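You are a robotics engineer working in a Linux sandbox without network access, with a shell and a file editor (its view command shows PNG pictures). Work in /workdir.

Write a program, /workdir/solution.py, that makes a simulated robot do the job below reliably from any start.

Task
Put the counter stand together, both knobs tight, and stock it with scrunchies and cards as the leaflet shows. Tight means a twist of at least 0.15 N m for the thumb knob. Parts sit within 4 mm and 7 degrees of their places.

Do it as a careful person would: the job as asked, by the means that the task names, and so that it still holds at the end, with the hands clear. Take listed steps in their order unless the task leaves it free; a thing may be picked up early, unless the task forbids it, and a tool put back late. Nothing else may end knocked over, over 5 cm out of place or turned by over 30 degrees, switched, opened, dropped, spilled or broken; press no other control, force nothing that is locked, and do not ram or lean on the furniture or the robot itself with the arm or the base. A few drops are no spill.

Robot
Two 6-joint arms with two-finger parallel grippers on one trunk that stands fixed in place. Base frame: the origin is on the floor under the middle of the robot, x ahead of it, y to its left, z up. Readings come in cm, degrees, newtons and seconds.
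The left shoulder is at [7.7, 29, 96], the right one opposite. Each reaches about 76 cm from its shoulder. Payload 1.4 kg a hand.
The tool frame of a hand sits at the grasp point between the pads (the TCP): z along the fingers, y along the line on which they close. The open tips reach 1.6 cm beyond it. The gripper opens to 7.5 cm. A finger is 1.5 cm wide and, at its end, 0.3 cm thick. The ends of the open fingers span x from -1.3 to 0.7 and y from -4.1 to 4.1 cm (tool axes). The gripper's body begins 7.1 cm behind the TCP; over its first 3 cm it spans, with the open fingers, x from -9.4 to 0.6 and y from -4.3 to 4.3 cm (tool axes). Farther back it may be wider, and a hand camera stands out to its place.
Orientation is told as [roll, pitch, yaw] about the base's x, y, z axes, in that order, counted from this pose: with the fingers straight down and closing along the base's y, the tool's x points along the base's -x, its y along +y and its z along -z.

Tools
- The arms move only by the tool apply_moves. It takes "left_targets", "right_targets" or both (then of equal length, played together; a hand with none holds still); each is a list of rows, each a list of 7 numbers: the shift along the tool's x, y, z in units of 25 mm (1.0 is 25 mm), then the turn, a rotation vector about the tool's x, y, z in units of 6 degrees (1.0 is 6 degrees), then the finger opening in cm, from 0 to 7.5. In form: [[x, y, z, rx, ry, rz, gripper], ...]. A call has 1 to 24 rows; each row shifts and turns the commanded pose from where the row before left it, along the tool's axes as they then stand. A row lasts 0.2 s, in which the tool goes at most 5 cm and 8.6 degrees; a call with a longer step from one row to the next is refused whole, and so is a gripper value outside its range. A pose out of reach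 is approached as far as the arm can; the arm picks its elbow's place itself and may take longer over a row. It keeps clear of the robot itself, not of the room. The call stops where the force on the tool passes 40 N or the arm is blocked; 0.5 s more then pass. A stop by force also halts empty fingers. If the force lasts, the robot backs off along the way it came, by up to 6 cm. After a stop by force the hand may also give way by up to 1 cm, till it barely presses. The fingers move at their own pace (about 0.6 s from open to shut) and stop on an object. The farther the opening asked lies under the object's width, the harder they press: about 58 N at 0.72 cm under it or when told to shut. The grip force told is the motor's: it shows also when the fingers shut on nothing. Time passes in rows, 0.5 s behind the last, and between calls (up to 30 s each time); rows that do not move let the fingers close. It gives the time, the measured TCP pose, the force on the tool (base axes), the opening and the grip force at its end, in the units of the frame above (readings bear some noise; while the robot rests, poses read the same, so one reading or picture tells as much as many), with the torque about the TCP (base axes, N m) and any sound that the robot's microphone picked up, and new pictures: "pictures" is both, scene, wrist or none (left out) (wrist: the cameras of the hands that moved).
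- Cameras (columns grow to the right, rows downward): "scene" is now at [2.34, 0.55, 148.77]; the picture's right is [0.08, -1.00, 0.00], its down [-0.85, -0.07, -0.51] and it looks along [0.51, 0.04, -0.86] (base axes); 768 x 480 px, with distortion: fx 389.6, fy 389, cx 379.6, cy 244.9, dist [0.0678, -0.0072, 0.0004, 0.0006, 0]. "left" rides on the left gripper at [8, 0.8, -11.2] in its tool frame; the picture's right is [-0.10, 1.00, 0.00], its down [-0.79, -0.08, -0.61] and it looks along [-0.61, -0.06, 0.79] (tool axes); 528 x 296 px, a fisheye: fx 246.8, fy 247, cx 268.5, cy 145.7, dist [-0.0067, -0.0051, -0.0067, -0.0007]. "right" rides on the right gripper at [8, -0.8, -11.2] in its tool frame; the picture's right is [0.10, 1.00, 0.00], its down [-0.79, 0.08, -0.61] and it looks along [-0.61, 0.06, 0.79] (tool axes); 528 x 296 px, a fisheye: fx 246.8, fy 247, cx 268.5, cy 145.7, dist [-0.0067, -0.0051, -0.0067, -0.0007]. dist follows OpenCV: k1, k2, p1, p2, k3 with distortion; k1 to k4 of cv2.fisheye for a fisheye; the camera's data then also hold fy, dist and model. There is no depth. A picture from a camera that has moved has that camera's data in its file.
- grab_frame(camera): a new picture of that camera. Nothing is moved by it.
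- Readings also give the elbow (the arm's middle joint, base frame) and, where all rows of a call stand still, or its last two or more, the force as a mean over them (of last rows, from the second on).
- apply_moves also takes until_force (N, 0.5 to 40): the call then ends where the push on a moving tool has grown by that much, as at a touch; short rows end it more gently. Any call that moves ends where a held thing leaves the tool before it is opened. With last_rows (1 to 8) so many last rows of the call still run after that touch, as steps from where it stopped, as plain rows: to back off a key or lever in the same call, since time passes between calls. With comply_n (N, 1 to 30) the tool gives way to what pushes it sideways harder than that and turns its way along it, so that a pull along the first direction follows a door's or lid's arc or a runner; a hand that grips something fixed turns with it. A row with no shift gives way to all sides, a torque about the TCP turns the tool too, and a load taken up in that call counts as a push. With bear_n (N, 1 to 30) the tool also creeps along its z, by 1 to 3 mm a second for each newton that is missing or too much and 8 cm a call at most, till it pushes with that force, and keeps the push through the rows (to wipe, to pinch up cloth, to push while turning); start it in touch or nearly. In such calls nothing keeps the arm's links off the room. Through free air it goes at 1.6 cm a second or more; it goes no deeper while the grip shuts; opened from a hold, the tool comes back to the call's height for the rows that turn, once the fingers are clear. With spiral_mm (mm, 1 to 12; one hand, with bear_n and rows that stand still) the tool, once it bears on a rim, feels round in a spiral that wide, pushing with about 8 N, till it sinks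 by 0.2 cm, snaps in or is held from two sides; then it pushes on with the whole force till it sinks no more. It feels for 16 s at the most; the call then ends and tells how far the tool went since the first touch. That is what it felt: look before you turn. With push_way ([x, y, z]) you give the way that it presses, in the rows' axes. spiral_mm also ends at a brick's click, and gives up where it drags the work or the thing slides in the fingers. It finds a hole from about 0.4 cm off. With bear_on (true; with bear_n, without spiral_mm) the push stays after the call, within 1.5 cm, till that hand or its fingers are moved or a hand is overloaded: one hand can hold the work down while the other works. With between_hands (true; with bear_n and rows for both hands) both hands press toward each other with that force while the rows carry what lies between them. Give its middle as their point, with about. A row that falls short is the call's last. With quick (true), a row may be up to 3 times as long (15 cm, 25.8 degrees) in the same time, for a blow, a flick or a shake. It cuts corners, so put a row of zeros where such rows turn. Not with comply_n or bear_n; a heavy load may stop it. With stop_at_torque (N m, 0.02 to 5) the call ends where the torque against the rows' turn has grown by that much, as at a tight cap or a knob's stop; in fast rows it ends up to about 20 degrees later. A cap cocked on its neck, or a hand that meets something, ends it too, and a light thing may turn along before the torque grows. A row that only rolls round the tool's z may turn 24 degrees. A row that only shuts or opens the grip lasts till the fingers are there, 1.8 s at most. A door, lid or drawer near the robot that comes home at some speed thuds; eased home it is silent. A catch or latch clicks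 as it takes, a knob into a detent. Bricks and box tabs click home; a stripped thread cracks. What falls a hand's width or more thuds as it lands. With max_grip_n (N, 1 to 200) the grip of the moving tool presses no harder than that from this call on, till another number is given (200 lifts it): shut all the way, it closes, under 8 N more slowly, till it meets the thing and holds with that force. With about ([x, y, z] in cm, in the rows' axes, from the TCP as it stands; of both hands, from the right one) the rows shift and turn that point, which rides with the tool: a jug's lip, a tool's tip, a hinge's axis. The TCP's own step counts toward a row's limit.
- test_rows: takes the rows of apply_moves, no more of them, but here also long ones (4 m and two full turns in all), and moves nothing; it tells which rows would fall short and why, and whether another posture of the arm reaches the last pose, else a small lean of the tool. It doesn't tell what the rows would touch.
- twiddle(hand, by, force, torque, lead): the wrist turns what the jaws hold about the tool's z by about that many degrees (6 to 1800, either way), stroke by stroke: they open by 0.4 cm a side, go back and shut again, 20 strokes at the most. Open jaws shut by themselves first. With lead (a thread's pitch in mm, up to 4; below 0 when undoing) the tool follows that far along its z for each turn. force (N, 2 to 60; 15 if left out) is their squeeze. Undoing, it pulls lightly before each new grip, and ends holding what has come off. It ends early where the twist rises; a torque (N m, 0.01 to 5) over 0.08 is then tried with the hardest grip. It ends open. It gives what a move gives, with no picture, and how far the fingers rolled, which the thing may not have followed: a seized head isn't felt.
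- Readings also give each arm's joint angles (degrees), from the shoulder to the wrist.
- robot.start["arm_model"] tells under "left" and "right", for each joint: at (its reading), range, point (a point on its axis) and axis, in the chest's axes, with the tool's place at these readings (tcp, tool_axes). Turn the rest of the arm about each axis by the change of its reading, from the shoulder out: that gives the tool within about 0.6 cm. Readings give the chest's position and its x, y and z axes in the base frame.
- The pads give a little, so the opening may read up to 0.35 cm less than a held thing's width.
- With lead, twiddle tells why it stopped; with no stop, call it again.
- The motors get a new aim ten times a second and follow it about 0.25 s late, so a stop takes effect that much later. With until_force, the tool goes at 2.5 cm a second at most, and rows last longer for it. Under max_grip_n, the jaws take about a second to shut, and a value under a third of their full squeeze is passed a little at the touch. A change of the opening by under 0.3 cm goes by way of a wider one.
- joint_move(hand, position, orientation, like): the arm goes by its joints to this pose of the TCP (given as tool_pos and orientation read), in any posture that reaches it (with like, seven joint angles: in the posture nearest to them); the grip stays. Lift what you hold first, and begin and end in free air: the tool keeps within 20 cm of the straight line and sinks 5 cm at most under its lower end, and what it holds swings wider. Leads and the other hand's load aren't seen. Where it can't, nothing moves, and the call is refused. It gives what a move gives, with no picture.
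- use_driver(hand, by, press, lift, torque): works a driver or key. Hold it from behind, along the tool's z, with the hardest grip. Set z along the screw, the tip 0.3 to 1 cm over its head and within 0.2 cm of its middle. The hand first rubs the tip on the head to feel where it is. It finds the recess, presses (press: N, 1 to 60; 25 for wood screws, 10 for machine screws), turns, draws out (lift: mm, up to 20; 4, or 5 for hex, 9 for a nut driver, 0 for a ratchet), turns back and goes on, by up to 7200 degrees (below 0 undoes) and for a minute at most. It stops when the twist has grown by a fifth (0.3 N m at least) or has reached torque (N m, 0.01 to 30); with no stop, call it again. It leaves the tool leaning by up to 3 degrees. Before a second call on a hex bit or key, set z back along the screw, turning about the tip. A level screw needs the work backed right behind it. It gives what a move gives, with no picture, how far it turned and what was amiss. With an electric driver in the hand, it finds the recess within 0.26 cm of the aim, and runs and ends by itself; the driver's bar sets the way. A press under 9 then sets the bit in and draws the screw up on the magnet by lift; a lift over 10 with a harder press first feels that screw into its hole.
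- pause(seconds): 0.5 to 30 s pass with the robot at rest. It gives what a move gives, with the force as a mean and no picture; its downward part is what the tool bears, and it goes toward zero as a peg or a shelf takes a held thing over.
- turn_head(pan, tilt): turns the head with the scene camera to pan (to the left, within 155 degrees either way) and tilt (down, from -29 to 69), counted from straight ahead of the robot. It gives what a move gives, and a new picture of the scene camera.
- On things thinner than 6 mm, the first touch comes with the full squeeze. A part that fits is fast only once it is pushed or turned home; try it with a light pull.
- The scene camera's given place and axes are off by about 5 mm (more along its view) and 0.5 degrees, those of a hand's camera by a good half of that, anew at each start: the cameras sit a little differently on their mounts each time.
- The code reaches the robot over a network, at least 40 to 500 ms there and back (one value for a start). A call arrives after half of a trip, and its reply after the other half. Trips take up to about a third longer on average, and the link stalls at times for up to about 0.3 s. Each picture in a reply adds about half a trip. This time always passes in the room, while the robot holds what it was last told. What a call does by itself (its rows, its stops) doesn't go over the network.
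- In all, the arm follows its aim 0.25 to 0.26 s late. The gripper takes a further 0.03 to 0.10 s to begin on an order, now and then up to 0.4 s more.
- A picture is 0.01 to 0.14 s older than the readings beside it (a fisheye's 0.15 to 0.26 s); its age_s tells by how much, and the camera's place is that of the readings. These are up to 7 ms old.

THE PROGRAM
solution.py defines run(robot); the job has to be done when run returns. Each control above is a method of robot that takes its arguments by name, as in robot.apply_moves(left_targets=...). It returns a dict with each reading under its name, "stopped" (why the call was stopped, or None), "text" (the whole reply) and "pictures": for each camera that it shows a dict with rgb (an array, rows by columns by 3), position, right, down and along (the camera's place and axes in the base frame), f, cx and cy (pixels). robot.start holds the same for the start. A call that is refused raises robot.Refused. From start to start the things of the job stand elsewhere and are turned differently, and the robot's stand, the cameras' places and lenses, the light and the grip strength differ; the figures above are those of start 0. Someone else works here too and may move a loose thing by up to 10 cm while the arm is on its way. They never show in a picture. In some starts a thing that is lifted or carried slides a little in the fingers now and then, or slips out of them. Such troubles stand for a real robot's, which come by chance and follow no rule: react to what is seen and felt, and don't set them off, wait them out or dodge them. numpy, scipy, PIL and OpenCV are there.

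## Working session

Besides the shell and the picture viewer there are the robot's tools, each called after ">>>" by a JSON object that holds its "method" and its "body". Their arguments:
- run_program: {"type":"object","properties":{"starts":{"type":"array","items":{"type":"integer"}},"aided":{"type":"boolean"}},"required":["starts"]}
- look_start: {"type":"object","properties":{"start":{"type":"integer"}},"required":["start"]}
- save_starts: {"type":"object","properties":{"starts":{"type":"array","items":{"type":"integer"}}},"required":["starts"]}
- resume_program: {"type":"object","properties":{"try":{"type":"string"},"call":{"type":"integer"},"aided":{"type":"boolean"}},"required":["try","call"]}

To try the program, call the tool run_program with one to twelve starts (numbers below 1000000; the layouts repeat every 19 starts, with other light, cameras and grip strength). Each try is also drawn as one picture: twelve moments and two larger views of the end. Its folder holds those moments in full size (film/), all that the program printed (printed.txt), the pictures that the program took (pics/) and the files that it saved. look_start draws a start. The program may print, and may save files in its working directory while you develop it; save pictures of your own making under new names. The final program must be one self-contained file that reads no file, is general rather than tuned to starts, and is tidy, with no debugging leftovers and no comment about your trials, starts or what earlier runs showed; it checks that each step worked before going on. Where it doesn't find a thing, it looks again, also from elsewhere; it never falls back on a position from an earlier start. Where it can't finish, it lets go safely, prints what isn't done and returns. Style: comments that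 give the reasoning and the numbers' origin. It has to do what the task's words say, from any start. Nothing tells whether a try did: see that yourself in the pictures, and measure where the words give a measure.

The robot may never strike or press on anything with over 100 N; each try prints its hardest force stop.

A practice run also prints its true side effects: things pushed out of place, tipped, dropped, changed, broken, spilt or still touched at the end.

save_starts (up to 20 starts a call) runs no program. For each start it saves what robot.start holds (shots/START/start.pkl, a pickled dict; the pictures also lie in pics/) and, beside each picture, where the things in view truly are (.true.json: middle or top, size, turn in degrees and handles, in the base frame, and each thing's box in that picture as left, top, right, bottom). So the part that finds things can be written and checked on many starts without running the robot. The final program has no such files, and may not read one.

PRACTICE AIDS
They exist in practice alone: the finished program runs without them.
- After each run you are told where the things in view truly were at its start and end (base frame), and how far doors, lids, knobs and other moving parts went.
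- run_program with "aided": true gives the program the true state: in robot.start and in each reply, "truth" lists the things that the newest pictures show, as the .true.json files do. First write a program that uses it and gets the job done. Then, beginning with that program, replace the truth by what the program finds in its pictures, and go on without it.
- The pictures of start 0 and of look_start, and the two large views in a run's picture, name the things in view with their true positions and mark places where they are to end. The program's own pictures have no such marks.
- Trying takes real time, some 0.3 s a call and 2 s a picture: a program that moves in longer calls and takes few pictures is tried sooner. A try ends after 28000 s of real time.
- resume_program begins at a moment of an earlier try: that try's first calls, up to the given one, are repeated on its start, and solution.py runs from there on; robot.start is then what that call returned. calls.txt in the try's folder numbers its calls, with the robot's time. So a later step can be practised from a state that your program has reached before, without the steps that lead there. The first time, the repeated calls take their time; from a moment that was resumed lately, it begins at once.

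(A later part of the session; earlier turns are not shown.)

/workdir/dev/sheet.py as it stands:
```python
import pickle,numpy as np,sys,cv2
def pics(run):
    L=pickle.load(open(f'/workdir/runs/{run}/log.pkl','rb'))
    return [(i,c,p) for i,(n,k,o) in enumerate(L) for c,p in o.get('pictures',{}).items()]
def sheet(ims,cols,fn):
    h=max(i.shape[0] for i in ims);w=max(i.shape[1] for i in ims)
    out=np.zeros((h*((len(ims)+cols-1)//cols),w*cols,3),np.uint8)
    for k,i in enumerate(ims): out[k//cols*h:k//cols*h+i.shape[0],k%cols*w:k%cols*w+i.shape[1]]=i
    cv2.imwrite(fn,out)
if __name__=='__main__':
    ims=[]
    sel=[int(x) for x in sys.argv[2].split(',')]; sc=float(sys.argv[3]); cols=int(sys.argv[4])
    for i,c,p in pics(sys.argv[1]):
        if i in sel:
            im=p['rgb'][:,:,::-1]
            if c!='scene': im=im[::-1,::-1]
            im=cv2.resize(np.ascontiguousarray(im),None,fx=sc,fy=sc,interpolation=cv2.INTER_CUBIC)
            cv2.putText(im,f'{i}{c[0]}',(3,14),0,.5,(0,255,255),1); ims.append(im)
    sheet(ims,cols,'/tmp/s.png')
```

```bash
cd /workdir/dev; cat p10_geom.py p20_vision.py; cat lab.py
```

```text
"""Builds the counter stand and stocks it, in the order of its leaflet.

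1. The two posts and the two uprights go into the plinth, which is then slid near.
2. Three scrunchies go onto each post.
3. The rail goes over the uprights' studs, and both knobs are screwed tight.
4. The header goes into the rail's slot, and each card onto the hook of its colour.

The parts fit within a millimetre, while the arms are soft and read their pose some
millimetres and degrees wrong. So the program fits the parts' outlines in its pictures,
which calibrates the arms as it goes, and it looks before and after each step. A step
that goes wrong is begun anew after a look round.
"""

import contextlib
import itertools

import cv2
import numpy as np
from scipy.spatial import ConvexHull
from scipy.spatial.transform import Rotation

# ---------------------------------------------------------------- poses
# A pose is a 4 x 4 matrix, lengths are in cm. A "twist" is a small change of a
# pose in its own axes: three shifts, then a rotation vector in radians.

DEG = np.pi / 180
EX, EY, EZ = np.eye(3)


def pose(position=(0, 0, 0), axes=np.eye(3)):
    out = np.eye(4)
    out[:3, :3], out[:3, 3] = axes, position
    return out


def shift(x=0.0, y=0.0, z=0.0):
    return pose((x, y, z))


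def rot(vector):
    return cv2.Rodrigues(np.array(vector, float))[0]


def turn(axis, degrees):
    return pose(axes=rot(np.asarray(axis) * degrees * DEG))


def inv(at):
    return pose(-at[:3, :3].T @ at[:3, 3], at[:3, :3].T)


def moved(at, twist):
    return at @ pose(twist[:3], rot(twist[3:]))


def twist_to(start, end):
    step = inv(start) @ end
    return np.r_[step[:3, 3], Rotation.from_matrix(step[:3, :3]).as_rotvec()]


def twist_map(at):
    """Matrix that turns a twist of a frame into the twist of the pose `at` riding on it."""
    back = at[:3, :3].T
    return np.block([[back, back @ np.cross(at[:3, 3], np.eye(3))], [np.zeros((3, 3)), back]])


def put(at, points):
    return np.asarray(points, float) @ at[:3, :3].T + at[:3, 3]


def norm(vectors):
    return np.linalg.norm(vectors, axis=-1)


def unit(vectors):
    return np.asarray(vectors) / np.maximum(norm(vectors), 1e-9)[..., None]


def heading(vector):
    return np.arctan2(vector[1], vector[0]) / DEG




def spread(cm, degrees):
    """Covariance of a twist from its standard deviations (one or three of each)."""
    return np.diag(np.r_[np.ones(3) * cm + 1e-3, (np.ones(3) * degrees + 1e-2) * DEG] ** 2)


# ---------------------------------------------------------------- pictures
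# A colour is the pair log(R/G), log(B/G) less that of the table top in the same
# picture, which takes out shade and colour cast. Each class is a line between two
# such pairs (its paler and its deeper look) and a tolerance round that line.
COLOURS = {
    "table": ((0.03, 0.02), (-0.07, -0.04), 0.07),
    "white": ((0.15, 0.07), (0.22, 0.13), 0.07),
    "warm": ((0.22, 0.08), (0.31, 0.0), 0.06),  # white in the light that the plinth throws back
    "wood": ((0.33, -0.23), (0.61, -0.62), 0.14),
    "pink": ((0.68, 0.33), (1.25, 0.62), 0.19),
    "purple": ((0.52, 0.80), (0.80, 1.30), 0.24),
    "teal": ((-0.45, 0.10), (-2.50, 0.18), 0.19),
    "yellow": ((0.36, -0.90), (0.50, -2.60), 0.19),
    "red": ((1.10, 0.0), (2.50, 0.20), 0.26),
    "orange": ((0.76, -0.45), (1.05, -1.15), 0.19),
    "green": ((-0.32, -0.38), (-1.20, -1.20), 0.24),
    "blue": ((-0.05, 0.42), (-0.80, 0.90), 0.24),
}


def off_colour(chroma, name):
    """How far colours are from a class, in units of its tolerance."""
    pale, deep, tolerance = (np.float32(value) for value in COLOURS[name])
    line = deep - pale
    part = np.clip((chroma - pale) @ line / (line @ line), 0, 1)
    return norm(chroma - pale - part[..., None] * line) / tolerance


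def sample(image, pixels):
    """Bilinear look-up; pixels has the shape (rows, columns, 2)."""
    return cv2.remap(image, pixels.astype(np.float32), None, cv2.INTER_LINEAR,
                     borderMode=cv2.BORDER_REPLICATE)


def disc(radius):
    return cv2.getStructuringElement(cv2.MORPH_ELLIPSE, (2 * radius + 1,) * 2)


class View:
    """A picture, its lens, and the pose `at` of its camera (axes: right, down, along).

    `table` is about the colour that this camera gives the table top, if that is known yet.
    """

    def __init__(self, picture, table=None):
        self.rgb = picture["rgb"].astype(np.float32)
        axes = np.c_[picture["right"], picture["down"], picture["along"]]
        self.at = pose(picture["position"], Rotation.from_matrix(axes).as_matrix())
        self.focal = np.array([picture["f"], picture["fy"]])
        self.centre = np.array([picture["cx"], picture["cy"]])
        self.dist = np.array(picture["dist"], float)
        self.fisheye = picture["model"] == "fisheye"
        self.hidden = np.ones(self.rgb.shape[:2], np.uint8)
        self.hidden[3:-3, 3:-3] = 0
        if self.fisheye:  # its picture is a circle as wide as the frame
            rows, columns = np.indices(self.hidden.shape)
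            self.hidden[np.hypot(columns - self.centre[0], rows - self.centre[1]) > 255] = 1
        self.soft = cv2.GaussianBlur(self.rgb, (0, 0), 0.7)
        logs = np.log(self.soft + 3)
        self.light = np.log(self.soft.mean(2) + 3)
        chroma = logs[..., ::2] - logs[..., 1:2]
        if table is None:  # the commonest colour over the middle of the table
            pixels = self.project(list(itertools.product(range(34, 70, 2), range(-50, 51, 2), [TABLE])))
            counts = self.shows(pixels) & (sample(self.soft, pixels[None])[0, :, 1] > 70)
            hues = sample(chroma, pixels[None])[0]
            table = hues[(norm(hues[:, None] - hues[counts]) < 0.04).sum(1).argmax()]
        for reach in (0.14, 0.07):
            near = (norm(chroma - table) < reach) & (self.soft[..., 1] > 50)
            if near.sum() > 500:
                table = np.median(chroma[near], 0)
        self.table_colour, self.chroma = table, chroma - table
        self.table_light = np.percentile(self.light[near], 75) if near.any() else np.log(130)
        self.cache = {}

    def colour(self, name):
        """How well each pixel fits a class, from 0 to 1."""
        if name not in self.cache:
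            if name == "any":
                out = np.ones_like(self.light)
            elif name == "foreign":  # unlike anything that it may lie on
                out = 1 - np.maximum(self.colour("table"), self.colour("wood"))
            elif name == "black":  # the fingers
                out = (self.table_light - 0.45 - self.light) / 0.3
            elif name == "dark":  # darker than all round it, as a hole is
                around = cv2.morphologyEx(self.light, cv2.MORPH_CLOSE, np.ones((31, 31)))
                out = (around - self.light) / 0.5 - 0.3
            else:
                out = 2 - 1.5 * off_colour(self.chroma, name)
                # The grippers are as colourless as the white parts, but far darker.
                dimmest = -0.95 if name in ("white", "warm") else -2.0
                out = np.minimum(out, (self.light - self.table_light - dimmest) / 0.25)
                if name == "white":  # burnt-out white has lost the picture's colour cast
                    glare = (self.light - min(self.table_light + 0.15, np.log(200))) / 0.15
                    glare = np.minimum(glare, 3 - norm(self.chroma - np.float32(COLOURS[name][1])) / 0.06)
                    out = np.max([out, self.colour("warm"), glare], 0)
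            self.cache[name] = np.clip(out, 0, 1).astype(np.float32)
        return self.cache[name]

    def slope(self, name, blur):
        """Gradient of a blurred class, scaled so that a clean border gives 1."""
        if (name, blur) not in self.cache:
            image = self.light if name == "light" else self.colour(name)
            down, right = np.gradient(cv2.GaussianBlur(image, (0, 0), blur))
            self.cache[name, blur] = np.dstack([right, down]) * np.float32(2.5 * blur)
        return self.cache[name, blur]

    def lens(self, points):
        """Pixels of points given in the camera's axes."""
        k = self.dist
        if self.fisheye:
            off = np.arctan2(norm(points[..., :2]), points[..., 2])[..., None]
            flat = unit(points[..., :2]) * off * np.polyval([*k[::-1], 1], np.minimum(off, 1.3) ** 2)
        else:
            flat = np.clip(points[..., :2] / np.maximum(points[..., 2:], 1e-3), -2, 2)
            square = (flat ** 2).sum(-1, keepdims=True)
            skew = k[[3, 2]]
            flat = flat * (np.polyval([k[4], k[1], k[0], 1], square) + 2 * (flat @ skew)[..., None]) + square * skew
        return flat * self.focal + self.centre

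    def project(self, points):
        return self.lens(put(inv(self.at), points))

    def rays(self, pixels):
        flat = goal = (np.asarray(pixels, float) - self.centre) / self.focal
        for _ in range(8):  # the distortion is mild, so plain iteration undoes it
            off = norm(flat)[..., None]
            ray = np.concatenate([unit(flat) * np.sin(off), np.cos(off)] if self.fisheye
                                 else [flat, np.ones_like(off)], -1)
            flat = flat + goal - (self.lens(ray) - self.centre) / self.focal
        return unit(ray) @ self.at[:3, :3].T

    def on_level(self, pixels, height):
        rays = self.rays(pixels)
        return self.at[:3, 3] + rays * (height - self.at[2, 3]) / np.minimum(rays[..., 2:], -1e-3)

    def shows(self, pixels):
        columns, rows = np.clip(np.rint(pixels), 0, np.array(self.hidden.shape[::-1]) - 1).astype(int).T
        return self.hidden[rows, columns] == 0


# ---------------------------------------------------------------- shapes

class Shape:
    """Convex solids and flat marks, kept as short pieces of edge.

    A piece is a row of five vectors: its middle, its extent, the normals of the two
    faces that meet there, and a direction that points out of the coloured area.
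    """

    def __init__(self, pieces=np.zeros((0, 5, 3)), colours=(), solids=()):
        self.pieces, self.colours, self.solids = np.array(pieces), np.array(colours, "U8"), list(solids)

    def __add__(self, other):
        return Shape(np.r_[self.pieces, other.pieces], np.r_[self.colours, other.colours],
                     self.solids + other.solids)

    def placed(self, at):
        pieces = self.pieces @ at[:3, :3].T
        pieces[:, 0] += at[:3, 3]
        back = inv(at)
        return Shape(pieces, self.colours, [(planes @ back, put(at, corners)) for planes, corners in self.solids])

    def bulk(self, at=np.eye(4)):
        """The solids alone, placed."""
        return Shape(solids=self.solids).placed(at)

    def corners(self):
        return np.concatenate([corners for _, corners in self.solids])

    def near(self, points, margin):
        """The solids that come within a margin of the points' bounding box."""
        low, high = points.min(0) - margin, points.max(0) + margin
        return Shape(solids=[(planes, corners) for planes, corners in self.solids
                             if (corners.max(0) > low).all() and (corners.min(0) < high).all()])

    def entry(self, eye, points):
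        """Where rays from eye through points first enter a solid; 1 is at the point."""
        first = np.full(len(points), np.inf)
        for planes, _ in self.solids:
            rate = planes[:, :3] @ (points - eye).T + 1e-12
            cut = -(planes[:, :3] @ eye + planes[:, 3])[:, None] / rate
            enter = np.where(rate < 0, cut, 0).max(0)
            hit = (enter > 0) & (enter < np.where(rate > 0, cut, np.inf).min(0))
            first[hit] = np.minimum(first, enter)[hit]
        return first

    def gap(self, points):
        """A lower bound of each point's distance from the solids."""
        gaps = [(planes[:, :3] @ points.T + planes[:, 3:]).max(0) for planes, _ in self.solids]
        return np.min(gaps + [np.full(len(points), np.inf)], 0)


def cut_up(start, end, *vectors):
    count = int(np.ceil(norm(end - start) / 0.35))
    return [[start + (end - start) * (i + 0.5) / count, (end - start) / count, *vectors] for i in range(count)]


def solid(colour, corners):
    """The convex hull of the corners; with no colour it only hides and blocks."""
    hull = ConvexHull(corners)
    pieces = []
    for face, neighbours in enumerate(hull.neighbors if colour else ()):
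        for corner, other in enumerate(neighbours):
            a, b = hull.equations[[face, other], :3]
            if face < other and a @ b < 0.9999:
                pieces += cut_up(*hull.points[np.delete(hull.simplices[face], corner)], a, b, unit(a + b))
    return Shape(np.reshape(pieces, (-1, 5, 3)), [colour] * len(pieces),
                 [(np.unique(hull.equations.round(6), axis=0), hull.points[hull.vertices])])


def box(colour, xs, ys, zs):
    return solid(colour, list(itertools.product(xs, ys, zs)))


def ring(radius, height=0.0, count=20):
    angles = (np.arange(count) + 0.5) * 2 * np.pi / count
    return np.c_[radius * np.cos(angles), radius * np.sin(angles), np.full(count, height)]


def turned(colour, *profile):
    """A round solid from (radius, height) pairs."""
    return solid(colour, np.concatenate([ring(*pair) for pair in profile]))


def mark(colour, corners, normal=EZ):
    """A hole or a label on a face; the corners go anticlockwise round the normal."""
    corners = np.array(corners, float)
    pieces = []
    for start, end in zip(corners, np.roll(corners, -1, 0)):
        pieces += cut_up(start, end, normal, normal, unit(np.cross(end - start, normal)))
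    return Shape(pieces, [colour] * len(pieces))


# ---------------------------------------------------------------- fitting shapes to pictures

class Outline:
    """The pieces of a shape's edge that a view should show, and how they move with a twist."""

    def __init__(self, view, shape, at, cover):
        self.view = view
        to_camera = inv(view.at) @ at
        eye = inv(to_camera)[:3, 3]
        middle, extent, face_a, face_b, out = shape.pieces.transpose(1, 0, 2)
        sight = unit(eye - middle)
        a, b = (sight * face_a).sum(1), (sight * face_b).sum(1)
        flat = (face_a == face_b).all(1)
        # Light comes from above: a bar's top shows against its own dim sides, and a white
        # side that is only a few pixels high takes on the colour of the table.
        brighter = (face_a - face_b) @ at[2, :3]
        square = abs((face_a * face_b).sum(1)) < 0.1
        lit = np.isin(shape.colours, ("white", "wood")) & square & (abs(brighter) > 0.7)
        crease = lit & (a > 0) & (b > 0)
        sliver = lit & (shape.colours == "white") & (np.where((a > b)[:, None], face_a, face_b) @ at[2, :3] < 0.3)
        sliver &= np.maximum(a, b) * view.focal[0] < 3.5 * norm(eye - middle)
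        # Seen at a grazing angle, the header's letters turn it white.
        sliver |= square & (shape.colours == "pink") & (np.maximum(a, b) < 0.2)
        out = np.where(crease[:, None], (face_b - face_a) * brighter[:, None], out)
        keep = np.where(flat, a > 0.2, (a * b < 0) & ~sliver | crease)
        keep = np.flatnonzero(keep & view.shows(view.lens(put(to_camera, middle))))
        middle, extent, flat = middle[keep], extent[keep], (flat | crease)[keep]
        side = unit(np.cross(extent, sight[keep]))
        side *= np.sign((side * out[keep]).sum(1))[:, None]
        # An outer edge counts only where the shape itself is not behind it.
        clear = shape.entry(eye, middle + 0.06 * side) > np.where(flat, 0.98, 1e9)
        clear &= cover.entry(view.at[:3, 3], put(at, middle)) > 1 - 0.3 / norm(eye - middle)
        for margin in (-0.013, 0.013):  # three pixels either way
            beside = middle + margin * side * norm(eye - middle)[:, None]
            clear &= cover.entry(view.at[:3, 3], put(at, beside)) > 0.97
        pixels = view.lens(put(to_camera, middle))
        along = (view.lens(put(to_camera, middle + 0.01 * extent)) - pixels) * 100
        normals = unit(along)[:, ::-1] * [1, -1]
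        normals *= np.sign(((view.lens(put(to_camera, middle + 0.01 * side)) - pixels) * normals).sum(1))[:, None]
        self.pixels, self.normals, self.points = pixels[clear], normals[clear], middle[clear]
        self.colours = shape.colours[keep][clear]
        self.weights = np.minimum(norm(along[clear]) / 3, 1)  # pieces under 3 px share their evidence
        self.flow = np.stack([view.lens(put(moved(to_camera, step), self.points)) - self.pixels
                              for step in np.eye(6) * 1e-4], -1) * 1e4

    def scores(self, twists, blur):
        """The share of the outline that lies on a border of the right colour, for each twist."""
        total = np.zeros(len(twists))
        thin = 1 + len(self.pixels) // 250
        for name in set(self.colours):
            pick = np.flatnonzero(self.colours == name)[::thin]
            pixels = (self.pixels[pick, :, None] + self.flow[pick] @ twists.T + 0.5).astype(int)
            cells = tuple(np.clip(pixels[:, 1 - i], 0, size - 1) for i, size in enumerate(self.view.light.shape))
            border, shade = (np.einsum("ntk,nk->nt", self.view.slope(image, blur)[cells], self.normals[pick])
                             for image in (name, "light"))
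            # A step in brightness counts a little too: white on a white wall has nothing else.
            total += thin * self.weights[pick] @ np.maximum(-border, np.minimum(2 * abs(shade), 0.4))
        return total / max(self.weights.sum(), 3)

    def edges(self, reach):
        """Per piece: pixels to the likeliest edge, the trust in it, and whether both sides have its colour."""
        steps = np.arange(-reach - 3, reach + 3.1, 0.5)
        line = self.pixels[:, None] + steps[:, None] * self.normals[:, None]
        rgb = sample(self.view.soft, line)
        fits = np.zeros(line.shape[:2])
        for name in set(self.colours):
            fits[self.colours == name] = sample(self.view.colour(name), line[self.colours == name])
        change = norm(rgb[:, 7:-5] - rgb[:, 5:-7])
        contrast = norm(rgb[:, 9:-3] - rgb[:, 3:-9]) / (norm(rgb[:, 6:-6]) + 30)
        inside, outside = np.maximum(fits[:, :-12], fits[:, 3:-9]), fits[:, 12:]
        trust = np.clip(contrast / 0.15 - 0.2, 0, 1) * inside * (1 - 0.6 * outside)
        before, here, after = change[:, :-2], change[:, 1:-1], change[:, 2:]
        trust = trust[:, 1:-1] * (here >= before) * (here > after)
        best = (trust * (contrast[:, 1:-1] + 0.1) * np.exp(-(steps[7:-7] / reach) ** 2)).argmax(1)
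        before, here, after, trust = (v[np.arange(len(best)), best] for v in (before, here, after, trust))
        peak = np.clip((after - before) / (4 * here - 2 * before - 2 * after + 1e-9), -1, 1)
        blended = np.minimum(inside, outside)[:, inside.shape[1] // 2] > 0.3
        return steps[7 + best] + 0.5 * peak, trust, blended


class Fit:
    """The pose `at` of a shape that best explains a view, given a guess and its covariance.

    A random search on blurred colour maps gets within a pixel or two; least squares on
    the sharp edges does the rest. `due` is the length of outline that should show, in
    pieces, and `match` the share of it that was found. `rough` is how far, in cm, a true
    outline may stray from the shape's. `starts` are further poses to try.
    """

    def __init__(self, view, shape, guess, doubt, cover, rough=0.0, starts=()):
        self.view, self.shape, self.guess, self.stiffness = view, shape, guess, np.linalg.inv(doubt)
        self.cover = cover.near(np.vstack([put(guess, shape.corners()), view.at[:3, 3]]), 2)
        self.at, self.doubt, self.match, self.due = guess, doubt, 0.0, 0.0
        rough *= view.focal[0] / norm(guess[:3, 3] - view.at[:3, 3])
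        self.search(doubt)
        results = []
        # The search may settle on a neighbouring edge, so the guess itself gets its chance too.
        for self.at in [self.at] * (self.at is not guess) + [guess, *starts]:
            for reach, slack in ((4, 1.5), (3, 0.8), (2.5, 0.5)):
                self.refine(reach + round(rough), slack + rough, 1 + rough)
            results.append((self.due * (2 * self.match - 1), self.match, self.due, self.at, self.doubt))
            if self.match > 0.75 and not starts:
                break
        self.score, self.match, self.due, self.at, self.doubt = max(results, key=lambda result: result[0])
        away = twist_to(guess, self.at)
        self.surprise = away @ self.stiffness @ away
        self.good = self.due > 5 and self.match > 0.5 and self.surprise < 30

    def search(self, doubt):
        random = np.random.default_rng(0)
        for _ in range(7):
            outline = Outline(self.view, self.shape, self.at, self.cover)
            if not len(outline.pixels):
                return
            wander = np.sqrt(((outline.flow @ doubt) * outline.flow).sum() / len(outline.pixels))
            if wander < 1.5:
                return
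            twists = random.standard_normal((600, 6)) @ np.linalg.cholesky(doubt).T * 1.2
            twists[0] = 0
            score = outline.scores(twists, 1.5 if wander < 7 else 3 if wander < 16 else 6)
            away = twists + twist_to(self.guess, self.at)
            score = score / max(score.max(), 0.4) - 0.004 * ((away @ self.stiffness) * away).sum(1)
            best = twists[np.argsort(-score)[:25]]
            self.at = moved(self.at, best[0])
            doubt = 0.6 * np.cov(best.T) + 0.03 * doubt

    def refine(self, reach, slack, error):
        """One round of matching edges. Neighbours err together, hence a whole pixel of error."""
        outline = Outline(self.view, self.shape, self.at, self.cover)
        if not len(outline.pixels):
            self.match = self.due = 0.0
            return
        offset, trust, blended = outline.edges(reach)
        rate = np.einsum("nk,nki->ni", outline.normals, outline.flow)
        away, step = twist_to(self.guess, self.at), np.zeros(6)
        for _ in range(6):
            weight = outline.weights * trust / (1 + ((offset - rate @ step) / slack) ** 2) / error ** 2
            self.doubt = np.linalg.inv((rate.T * weight) @ rate + self.stiffness)
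            step = self.doubt @ (rate.T @ (weight * offset) - self.stiffness @ away)
        self.at = moved(self.at, step)
        found = (abs(offset - rate @ step) < 1.3 * error) & (trust > 0.15)
        self.due = outline.weights @ np.where(blended & ~found, 0.25, 1)
        self.match = outline.weights @ found / self.due


import sys,pickle,glob,json,time
sys.path.insert(0,'/workdir/dev')
from sheet import sheet
for f in sorted(glob.glob('/workdir/dev/p[0-9][0-9]_*.py')): exec(compile(open(f).read(),f,'exec'))
np.set_printoptions(precision=2,suppress=True,linewidth=200)
def draw(view,items,sc=1.0,label='',crop=None):
    im=cv2.resize(view.rgb[:,:,::-1].astype(np.uint8),None,fx=sc,fy=sc,interpolation=cv2.INTER_CUBIC)
    for shape,at,col in items:
        o=Outline(view,shape,at,Shape())
        for p in o.pixels:
            x,y=np.rint((p+.5)*sc-.5).astype(int); im[y:y+1+(sc>2),x:x+1+(sc>2)]=col
    if crop is not None:
        (x,y),w,h=crop; im=cv2.getRectSubPix(im,(int(w*sc),int(h*sc)),(float(x*sc),float(y*sc)))
    if view.fisheye: im=im[::-1,::-1]
    im=np.ascontiguousarray(im); cv2.putText(im,label,(3,14),0,.5,(0,255,255),1)
    return im
def true_pose(t):
    n=t['name'];c=np.array(t['centre'])
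    if 'upright' in n: return pose(c)@turn(EZ,t['yaw']+180)@turn(EY,90)@shift(z=-8.6)
    return shift(c[0],c[1],t['foot_top_z'][0])@turn(EZ,t['yaw']+90)
def rect(v,T,xs,ys,ppc,label=''):
    """picture of the plane z=0 of frame T; x to the right, y up; grid ticks each cm"""
    X,Y=np.meshgrid(np.arange(xs[0],xs[1],1/ppc),np.arange(ys[1],ys[0],-1/ppc))
    im=cv2.remap(v.rgb,v.project(put(T,np.dstack([X,Y,0*X]))).astype(np.float32),None,cv2.INTER_CUBIC).clip(0,255).astype(np.uint8)[:,:,::-1].copy()
    for x in range(int(np.ceil(xs[0])),int(xs[1])+1):
        for y in range(int(np.ceil(ys[0])),int(ys[1])+1):
            cv2.circle(im,(int(round((x-xs[0])*ppc)),int(round((ys[1]-y)*ppc))),2 if x%5==0 and y%5==0 else 1,(0,0,255) if x==0 or y==0 else (255,0,0),-1)
    cv2.putText(im,label,(3,14),0,.5,(0,255,255),1)
    return im
def load(run):
    return pickle.load(open(glob.glob(f'/workdir/runs/{run}')[0]+'/log.pkl','rb'))
def reading(o,h):
    return pose(o[h+'_tool_pos'],Rotation.from_euler('xyz',o[h+'_orientation'],degrees=True).as_matrix())@tool_axes(0)
def track(L,h):
    """yields n, commanded poses of the call, reading"""
    aim=None
    for n,name,k,o in L:
        if not isinstance(o,dict): continue
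        if name=='joint_move' and k['hand']==h:
            aim=pose(k['position'],Rotation.from_euler('xyz',k['orientation'],degrees=True).as_matrix())@tool_axes(0); yield n,[aim],reading(o,h),o
        elif name=='apply_moves' and h+'_targets' in k and aim is not None:
            A=[]
            for r in k[h+'_targets']:
                aim=moved(aim,np.r_[np.array(r[:3])*2.5,np.array(r[3:6])*6*DEG]); A.append(aim)
            yield n,A,reading(o,h),o
class Fake:
    Refused=Exception
def ck(run,n,robot=None):
    class U(pickle.Unpickler):
        def persistent_load(s,i): return robot if i=='robot' else globals()[i]
    job=U(open(glob.glob(f'/workdir/runs/{run}')[0]+f'/ck{n}.pkl','rb')).load()
    for t in job.things:
        for k,v in vars(Thing(Filter(),t.kind,t.colour)).items():
            if k in ('coloured','plain','skin','rests','middle') or k not in vars(t): setattr(t,k,v)
    for a in job.arms: a.dead_ends=vars(a).get("dead_ends",[])
    return job
def pic(run,n,cam=None):
    d=glob.glob(f'/workdir/runs/{run}')[0]; L=load(run)[0]
    o=[e[3] for e in L if e[0]==n and isinstance(e[3],dict)][0]; cam=cam or list(o['pictures'])[0]
    nums=sorted({int(f.split('/')[-1].split('_')[0]) for f in glob.glob(d+'/pics/*.png')})
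    ent=[e[0] for e in L if isinstance(e[3],dict) and e[3].get('pictures')]
    fn=dict(zip(ent[::-1],nums[::-1]))[n]
    return {**o['pictures'][cam],'rgb':cv2.imread(f'{d}/pics/{fn:03d}_{cam}.png')[:,:,::-1]}
def explain(view,shape,at,cover,sc=4,w=140,h=70,label=''):
    o=Outline(view,shape,at,cover); e=o.edges(2.5); off,tr=e[:2]
    im=cv2.resize(view.rgb[:,:,::-1].astype(np.uint8),None,fx=sc,fy=sc,interpolation=cv2.INTER_CUBIC)
    for i,(p,n,a,t) in enumerate(zip(o.pixels,o.normals,off,tr)):
        P=lambda p: tuple(np.rint((p+.5)*sc-.5).astype(int))
        if t>.15: cv2.line(im,P(p),P(p+a*n),(0,255,255),1)
        cv2.circle(im,P(p),1,(255,0,0) if t>.15 and abs(a)<1.3 else (0,200,0) if len(e)>2 and e[2][i]>.5 else (0,0,255),-1)
    c=(o.pixels.min(0)+o.pixels.max(0))/2
    im=cv2.getRectSubPix(im,(int(w*sc),int(h*sc)),(float(c[0]*sc),float(c[1]*sc)))
    im=np.ascontiguousarray(im[::-1,::-1] if view.fisheye else im); cv2.putText(im,label,(3,14),0,.5,(0,255,255),1)
    return im
def pics(run):
    d=glob.glob(f'/workdir/runs/{run}')[0]; L=load(run)[0]
    nums=sorted({int(f.split('/')[-1].split('_')[0]) for f in glob.glob(d+'/pics/*.png')})
    ent=[e[0] for e in L if isinstance(e[3],dict) and e[3].get('pictures')]
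    fn=dict(zip(ent[::-1],nums[::-1]))
    for n,name,k,o in L:
        if isinstance(o,dict):
            if o.get('pictures'): o={**o,'pictures':{c:{**p,'rgb':cv2.imread(f'{d}/pics/{fn[n]:03d}_{c}.png')[:,:,::-1]} for c,p in o['pictures'].items()}}
            yield n,name,k,o
def surveyed(run):
    it=pics(run); f=Fake(); f.start=next(it)[3]; r=Job(f)
    for n,name,k,o in it:
        for a in r.arms: a.note(o)
        if name=='turn_head': break
    f.turn_head=lambda **k:o
    v=r.turn_head(0,0); r.survey(v); return r,v
def filepic(f):
    return {**json.load(open(f[:-4]+'.json')),'rgb':cv2.imread(f)[:,:,::-1]}
```

```bash
cd /workdir/dev; cat p30_parts.py p40_world.py
```

```text
# ---------------------------------------------------------------- the kit
# Sizes are measured on pictures of the parts. A part's origin is the middle of its
# underside as it stands in the finished stand, x to the back, y to the left, z up.

TABLE = 74.0
PLINTH_TOP, SOCKET_DEPTH = 2.6, 1.8
UPRIGHT_LENGTH, STUD_TIP, POST_LENGTH = 14.8, 17.2, 8.8
STUD = STUD_TIP - UPRIGHT_LENGTH
RAIL_TOP, RIDGE_TOP, SLOT_FLOOR = 1.6, 2.7, 1.7
HOOK_TIP, HOOK_HEIGHT = -6.6, 0.8
CARD_HEIGHT, CARD_HOLE, CARD_PLAY = 8.5, 6.45, 0.3  # the play is the hole's radius less the hook's
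SQUARE_SOCKET, ROUND_SOCKET = (2.8, 11.5), (-1.8, 17.6)  # those on the left; the right ones mirror them
RAIL_SEAT = shift(SQUARE_SOCKET[0], 0, PLINTH_TOP - SOCKET_DEPTH + UPRIGHT_LENGTH)

# From the leaflet: which hook takes which card, and the scrunchies on the left (1) and
# the right (-1) post from the bottom up.
HOOKS = {"red": 7.8, "orange": 2.6, "green": -2.6, "blue": -7.8}
STACKS = {1: ("purple", "pink", "white"), -1: ("teal", "yellow", "white")}

# The rack that the cards come in; they lean back 3 degrees in their slots.
CARD_SLOTS = [shift(x, y, 0.6) @ turn(EY, 3) for x in (-7.75, -1.15) for y in (-4.2, 4.2)]
HEADER_SLOT = shift(7.55, 0, 0.6) @ turn(EY, 3)
FRONT = turn(EY, -90)  # stands a flat drawing up on a part's front, its x upward


def rectangle(xs, ys, z=0.0):
    return [(xs[0], ys[0], z), (xs[1], ys[0], z), (xs[1], ys[1], z), (xs[0], ys[1], z)]


def plinth_shape(colour):
    shape = box(colour, (-5.5, 5.5), (-21, 21), (0, PLINTH_TOP))
    for side in (-1, 1):
        shape += mark("dark", ring(1.15, PLINTH_TOP, 4) + (SQUARE_SOCKET[0], side * SQUARE_SOCKET[1], 0))
        shape += mark("dark", ring(0.81, PLINTH_TOP) + (ROUND_SOCKET[0], side * ROUND_SOCKET[1], 0))
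    return shape


def upright_shape(colour):
    return (box(colour, (-0.77, 0.77), (-0.77, 0.77), (0, UPRIGHT_LENGTH))
            + turned("any", (0.28, UPRIGHT_LENGTH), (0.28, STUD_TIP)))


def rail_shape(colour):
    shape = box(colour, (-1.19, 1.19), (-13.08, 13.08), (0, RAIL_TOP))
    x, y, _ = shape.pieces[:, 0].T
    bare = (x > -1) | (abs(y[:, None] - list(HOOKS.values())).min(1) > 1.4)  # edges that no label covers
    shape = Shape(shape.pieces[bare], shape.colours[bare], shape.solids)
    shape += box(colour, (-0.6, 0.6), (-7.3, 7.3), (1, RIDGE_TOP))
    for side in (-1, 1):
        shape += mark("dark", ring(0.35, RAIL_TOP, 12) + (0, side * SQUARE_SOCKET[1], 0))
    for label, y in HOOKS.items():
        shape += mark(label, rectangle((-1.25, -0.78), (y - 1.39, y + 1.39), RAIL_TOP))
        shape += mark(label, rectangle((0.2, RAIL_TOP), (y - 1.39, y + 1.39), 1.25)).placed(FRONT)
        shape += box(None, (HOOK_TIP, -1.2), (y - 0.2, y + 0.2), (HOOK_HEIGHT - 0.2, HOOK_HEIGHT + 0.2))
    return shape


def knob_shape(colour):
    return turned(colour, (1.23, 0.6), (1.23, 1.75), (1.12, 1.9)) + turned(colour, (0.6, 0), (0.6, 0.7))


def card_shape(colour):
    face = mark("any", ring(0.5, 0.1) + (CARD_HOLE, 0, 0)) + mark("any", rectangle((0.3, 5.5), (-1.95, 1.95), 0.1))
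    return box(colour, (-0.1, 0.1), (-2.2, 2.2), (0, CARD_HEIGHT)) + face.placed(FRONT)


def rest(tip_over=0, lift=0.0):
    """A way to lie on the table: tipped over backwards by so many degrees."""
    return shift(z=lift) @ turn(EY, tip_over)


# For each kind: its shape from its colour, and its ways to lie.
KINDS = {
    "plinth": (plinth_shape, [rest()]),
    "rack": (lambda colour: box(colour, (-10.38, 10.38), (-7.95, 7.95), (0, 1.8)), [rest()]),
    "rail": (rail_shape, [rest()]),
    "upright": (upright_shape, [rest(90, 0.8)]),
    "post": (lambda colour: turned(colour, (0.79, 0), (0.79, 8.25), (0.5, 8.7)), [rest(), rest(90, 0.8)]),
    "scrunchie": (lambda colour: turned(colour, (2.2, 0), (2.7, 0.45), (2.7, 0.95), (2.2, 1.4)), [rest()]),
    "knob": (knob_shape, [rest(), rest(90, 1.2), rest(50, 0.5)]),
    "header": (lambda colour: box(colour, (-0.1, 0.1), (-7, 7), (0, 6)), [rest(90, 0.1)]),
    "card": (card_shape, [rest(90, 0.4)]),  # its two faces are alike; it lies on its hair ties
}


# ---------------------------------------------------------------- what is where
# One Kalman filter holds the poses of all things together with the errors of the arms
# and cameras. Every outline that is fitted in any picture improves them all, so the
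# arms calibrate themselves, and two cameras on one part give its pose in depth too.

class Filter:
    def __init__(self):
        self.nodes = []
        self.doubt = np.zeros((240, 240))

    def enrol(self, node, doubt):
        """Gives a node six places in the state, and returns them."""
        slot = slice(6 * len(self.nodes), 6 * len(self.nodes) + 6)
        self.nodes.append((node, slot))
        self.doubt[slot, slot] = doubt
        return slot

    def observe(self, view, node, shape, cover, rough=0.0, jolt=None, strays=()):
        """Fits the node's shape in the view and, if it is there, learns from that.

        `jolt` is the covariance of a move that the node may have made unnoticed, and `strays` are
        poses farther off that it may have got into. Either is believed only if it matches clearly better.
        """
        view.at, guess = view.camera.at, node.at
        rates = node.rates() - twist_map(inv(view.at) @ guess) @ view.camera.rates()
        # Blur and shading shift a whole outline by some tenths of a millimetre, and swell it
        # by as much, which looks like being nearer.
        size, eye = norm(np.ptp(shape.corners(), axis=0)), np.r_[(inv(guess) @ view.at)[:3, 3], 0, 0, 0]
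        bias = 0.001 * norm(eye) + rough / 3
        doubt = (rates @ self.doubt @ rates.T + spread(bias, 1.5 * bias / size / DEG)
                 + np.outer(eye, eye) * (0.004 * norm(eye) / size) ** 2)
        fit = Fit(view, shape, guess, doubt, cover, rough)
        if jolt is not None and fit.due > 5 and (strays or not fit.good):
            for at in strays:  # just so much that the farthest of them is no surprise
                jolt = jolt + np.outer(twist_to(guess, at), twist_to(guess, at)) / (9 * len(strays))
            other = Fit(view, shape, guess, doubt + jolt, cover, rough, strays)
            bar = fit.match * (fit.surprise < 30)
            better = other.match > bar + 0.15
            if size > 16:  # the ends of a long thing are only a small share of its outline
                better = other.match > max(bar, 0.75) and other.score > 1.04 * fit.score * fit.good + 4
            if other.good and (better or not strays):
                fit, doubt = other, doubt + jolt
                node.loosen(jolt)
        if fit.good:
            gain = self.doubt @ rates.T @ fit.stiffness
            self.doubt -= gain @ (doubt - fit.doubt) @ gain.T
            self.doubt = (self.doubt + self.doubt.T) / 2
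            for each, slot in self.nodes:
                each.nudge(gain[slot] @ twist_to(guess, fit.at))
            view.at = view.camera.at
        return fit


class Node:
    """A frame of uncertain pose `local` on a parent frame, or in the room."""

    def __init__(self, belief, parent, local, doubt):
        self.belief, self.parent, self.local = belief, parent, local
        self.slot = belief.enrol(self, doubt)

    @property
    def at(self):
        return self.parent.at @ self.local if self.parent else self.local

    def rates(self):
        """The frame's twist for a unit change of each number of the state."""
        out = twist_map(self.local) @ self.parent.rates() if self.parent else np.zeros((6, len(self.belief.doubt)))
        out[:, self.slot] += np.eye(6)
        return out

    def nudge(self, twist):
        self.local = moved(self.local, twist)

    def loosen(self, doubt, keep=1.0):
        self.belief.doubt[self.slot] *= keep
        self.belief.doubt[:, self.slot] *= keep
        self.belief.doubt[self.slot, self.slot] += doubt

    def attach(self, parent, local, doubt):
        self.parent, self.local = parent, local
        self.loosen(doubt, keep=0.0)


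class Numbers:
    """Six plain unknowns of the filter."""

    def __init__(self, belief, values, deviations):
        self.values = np.array(values, float)
        self.slot = belief.enrol(self, np.diag(np.square(deviations)))

    def nudge(self, change):
        self.values += change


def level_spread(at, cm, degrees, up=0.02, tilt=0.1):
    """Covariance for a pose that may slide and turn on a level surface."""
    axes = twist_map(pose(axes=at[:3, :3]))
    return axes @ spread((cm, cm, up), (tilt, tilt, degrees)) @ axes.T


class Thing(Node):
    """A part. Its state is "lost", "loose" (on the table or in the rack), "held" or "home"."""

    def __init__(self, belief, kind, colour):
        super().__init__(belief, None, np.eye(4), spread(0, 0))
        self.kind, self.colour, self.state, self.fallen = kind, colour, "lost", False
        draw, self.rests = KINDS[kind]
        self.coloured, self.plain = draw(colour), draw("foreign")
        self.middle = self.shape.solids[0][1].min(0) + np.ptp(self.shape.solids[0][1], axis=0) / 2
        self.rough = 0.2 if kind == "scrunchie" else 0.0
        self.round = kind in ("post", "scrunchie", "knob")
        skin = np.r_[self.shape.corners(), self.shape.pieces[:, 0]]
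        self.skin = skin[np.unique(np.rint(skin / 1.5), axis=0, return_index=True)[1]]

    def __str__(self):
        return f"{self.colour} {self.kind}"

    @property
    def shape(self):
        """A card that lies flat may mirror the light, and then it looks white."""
        return self.plain if self.kind == "card" and not self.parent else self.coloured

    @property
    def centre(self):
        return put(self.at, self.middle)

    def sliding(self, at, cm, degrees, up=0.02, tilt=0.1):
        """level_spread about the thing's middle; a round thing's spin does not matter."""
        back = twist_map(shift(*-self.middle))
        doubt = back @ level_spread(at, cm, degrees, up, tilt) @ back.T
        if self.round:
            doubt[5] = doubt[:, 5] = 0
        return doubt + spread(0, 0)

    def jolt(self, cm, degrees):
        """Covariance of a move that the thing is free to make."""
        if self.state == "held":  # it slides and swings in the plane of the pads
            doubt = twist_map(self.local) @ spread((cm, 0.02, cm), (0.3, degrees, 0.3)) @ twist_map(self.local).T
        elif self.parent and self.kind != "rail":  # the rail stays level as the uprights sway under it
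            doubt = spread(cm / 2, degrees)
        else:
            return self.sliding(self.at, cm, degrees)
        if self.round:
            doubt[5] = doubt[:, 5] = 0
        return doubt + spread(0, 0)

    def strays(self, camera):
        """Poses that a fit would not find by itself. What has slid along its sides still matches with them."""
        held, lying = self.state == "held", not self.parent and self.at[2, 2] < 0.5
        if self.kind == "upright" and held and camera.parent is self.parent:
            return []  # the hand that holds it sees neither end well
        if self.kind == "rail" and (held or not self.parent):
            return [self.at @ shift(y=cm) for cm in np.arange(-10.2, 10.3, 0.6)]
        if self.kind in ("upright", "post", "card") and lying or self.kind == "upright" and held:
            return [self.at @ shift(z=cm) for cm in np.arange(-self.middle[2], self.middle[2], 0.45)]
        if held:
            return [shift(z=-cm) @ self.at for cm in np.arange(0.45, 3, 0.45)]
        if self.kind == "card" and self.parent and self.parent.kind == "rail":  # its hole lets it twist by 56 degrees
            return [self.at @ turn(EZ, twist) for twist in range(-56, 57, 14)]
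        return []


class Plan:
    """A view laid flat on the table, CELL cm to a cell, to search for things from scratch."""

    CELL = 0.4
    GRID = np.dstack(np.meshgrid(np.arange(12, 88, CELL), np.arange(-76, 86, CELL)))

    def __init__(self, view, cover, table, level=TABLE):
        self.view, self.cover, self.level = view, cover, level
        self.on_table = table.gap(np.insert(self.GRID, 2, level, 2).reshape(-1, 3)).reshape(self.GRID.shape[:2]) < -1.5
        self.unknown = view.hidden.copy()
        coarse = np.dstack(np.meshgrid(*(np.arange(0.5, n, 2) for n in view.hidden.shape[::-1])))
        eye = view.at[:3, 3]
        ground = view.on_level(coarse, level + 0.3)
        covered = np.zeros(coarse.shape[:2], np.uint8)
        rays = unit(ground - eye)
        for planes, corners in cover.solids:
            towards = unit(corners.mean(0) - eye)
            near = rays @ towards >= (unit(corners - eye) @ towards).min()
            covered[near] |= Shape(solids=[(planes, corners)]).entry(eye, ground[near]) < 1
        self.unknown |= cv2.dilate(cv2.resize(covered, self.unknown.shape[::-1]), disc(1))
        self.levels = {}

    def flat(self, image, height):
        if height not in self.levels:
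            self.levels[height] = self.view.project(np.insert(self.GRID, 2, self.level + height, 2))
        # The top of a tall thing may show in front of a thing that is already known.
        unsure = np.maximum(0.35, 0.8 * image * (height > 3))
        return sample(np.where(self.unknown, unsure, image), self.levels[height])

    def candidates(self, thing, lying, count):
        """Poses at which the thing's footprint is of its colour and the rim round it is not."""
        corners = put(lying, thing.shape.solids[0][1])
        middle, top = put(lying, thing.middle) * (1, 1, 0), corners[:, 2].max()
        # What shows the colour at all heights of the thing is its footprint, free of parallax.
        image = self.view.colour("foreign" if thing.kind == "card" else thing.colour)
        if thing.kind == "rack":  # the cards hide much of its wood
            image = (image + 1 - self.view.colour("table")) / 2
        heights = ((0.4, 0.6) if thing.kind in ("scrunchie", "knob") else (0.6, 1.0) if thing.colour == "white"
                   else (0.18, 0.5, 0.85))
        print_ = np.min([self.flat(image, round(top * part, 1)) for part in heights], 0)
        radius = int(norm((corners - middle)[:, :2]).max() / self.CELL) + 5
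        yaws = [0] if thing.round and lying[2, 2] > 0.5 else range(-90, 90, 5)
        scores = []
        for yaw in yaws:
            outline = put(turn(EZ, yaw), corners - middle)[:, :2] / self.CELL + radius
            inner = np.zeros((2 * radius + 1,) * 2, np.float32)
            cv2.fillConvexPoly(inner, cv2.convexHull(np.rint(outline * 16).astype(np.int32)), 1, shift=4)
            rim = cv2.dilate(inner, disc(3)) - cv2.dilate(inner, disc(1))
            if thing.rough:  # a ring: its hole counts as rim
                cv2.circle(inner, (radius, radius), 3, 0, -1)
                cv2.circle(rim, (radius, radius), 2, 4, -1)
            inner = cv2.GaussianBlur(inner, (3, 3), 0) ** 4
            scores.append(cv2.filter2D(print_, -1, inner / inner.sum() - rim / rim.sum()))
        best = np.max(scores, 0) * self.on_table
        for _ in range(count):
            cell = np.unravel_index(best.argmax(), best.shape)
            if best[cell] < (0.4 if thing.kind == "card" else 0.28):
                return
            yaw = yaws[np.argmax([score[cell] for score in scores])]
            for flip in (0,) if len(yaws) == 1 or thing.kind == "rack" else (0, 180):
                yield best[cell], shift(*self.GRID[cell], self.level) @ turn(EZ, yaw + flip) @ shift(*-middle) @ lying
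            best[norm(self.GRID - self.GRID[cell]) < radius * self.CELL / 2] = 0

    def find(self, thing):
        """The best fit of the thing anywhere on the table, or None."""
        found = []
        for rank, lying in enumerate(thing.rests if thing.fallen else thing.rests[:1]):
            for score, guess in self.candidates(thing, lying, 4):
                doubt = thing.sliding(guess, 0.6, 2, tilt=6 if thing.fallen else 0.1)
                fit = Fit(self.view, thing.shape, guess, doubt, self.cover, thing.rough)
                if fit.match > 0.5 and fit.due > 5 and self.cover.gap(put(fit.at, [thing.middle]))[0] > 0:
                    found.append((score + fit.match + 0.3 * (end_evidence(self.view, thing, fit.at) - rank), fit))
        return max(found, key=lambda pair: pair[0])[1] if found else None


def end_evidence(view, thing, at):
    """How much the marks that tell a thing's ends apart speak for this pose, from 0 to 1."""
    def look(image, points):
        return sample(image, view.project(put(at, points))[None])[0]

    if thing.kind == "upright":  # the stud is darker than what lies beside it
        light = look(view.light, [(0, y, z) for y in (0, -0.9, 0.9) for z in (15.9, 16.3, 16.7)])
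        return np.clip((light[3:].mean() - light[:3].mean()) / 0.3, 0, 1)
    if thing.kind == "rail":
        return np.mean([look(view.colour(label), [(-1.1, y + dy, RAIL_TOP) for dy in (-0.6, 0, 0.6)]).max()
                        for label, y in HOOKS.items()])
    if thing.kind == "card":  # so are the two hair ties
        light = look(view.light, [(0, y, z + dz) for dz in (0, -0.7, 0.7) for y in (-1.2, 1.2) for z in (2.5, 4.0)])
        return np.clip((light[4:].mean() - light[:4].mean()) / 0.2, 0, 1)
    if thing.kind == "plinth":
        return look(view.colour("dark"), [(x, side * y, PLINTH_TOP) for x, y in (SQUARE_SOCKET, ROUND_SOCKET)
                                          for side in (-1, 1)]).mean()
    return 0.0


def largest_patch(mask):
    _, labels, stats, _ = cv2.connectedComponentsWithStats(mask.astype(np.uint8))
    return labels == 1 + stats[1:, 4].argmax() if len(stats) > 1 else labels > 0


def find_table(view):
    """The space over the table top, and the wall that runs close along its left edge."""
    green = cv2.morphologyEx((view.colour("table") > 0.7).astype(np.uint8), cv2.MORPH_OPEN, disc(2))
    green &= largest_patch(cv2.dilate(green, disc(15)))  # things may cut the green in two
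    points = view.on_level(np.argwhere(green)[::3, ::-1], TABLE)
    bounds = {yaw: np.percentile(put(turn(EZ, -yaw), points), [0.2, 99.8], axis=0).T for yaw in range(-12, 13)}
    yaw = min(bounds, key=lambda yaw: np.ptp(bounds[yaw][0]))
    xs, ys = bounds[yaw][0] - (0, 4), bounds[yaw][1]  # the strip along the back wall is out of reach anyway
    return [box(None, *sides, (0, 200)).placed(turn(EZ, yaw)) for sides in ((xs, ys), ((-50, 150), (ys[1], 200)))]


def find_leaflet(view, table):
    """A solid round the leaflet: the widest pale patch on the table, leaning back from its foot."""
    plan = Plan(view, Shape(), table)
    pale = (view.light > view.table_light - 0.1) & (norm(view.chroma - np.float32((0.21, 0.06))) < 0.11)
    pale = cv2.morphologyEx((plan.flat(pale.astype(np.float32), 0) > 0.5).astype(np.uint8), cv2.MORPH_CLOSE, disc(2))
    points = plan.GRID[largest_patch(pale * plan.on_table)]
    foot = cv2.convexHull(points[points[:, 0] < points[:, 0].min() + 12].astype(np.float32))[:, 0]
    foot = cv2.approxPolyDP(foot, 0.5, True)[:, 0]
    # It is 28 cm high and leans back by more than 12 cm.
    return solid(None, [(x + back, y, TABLE + up) for x, y in foot for back, up in ((0, 0), (12, 28), (20, 0))])
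```

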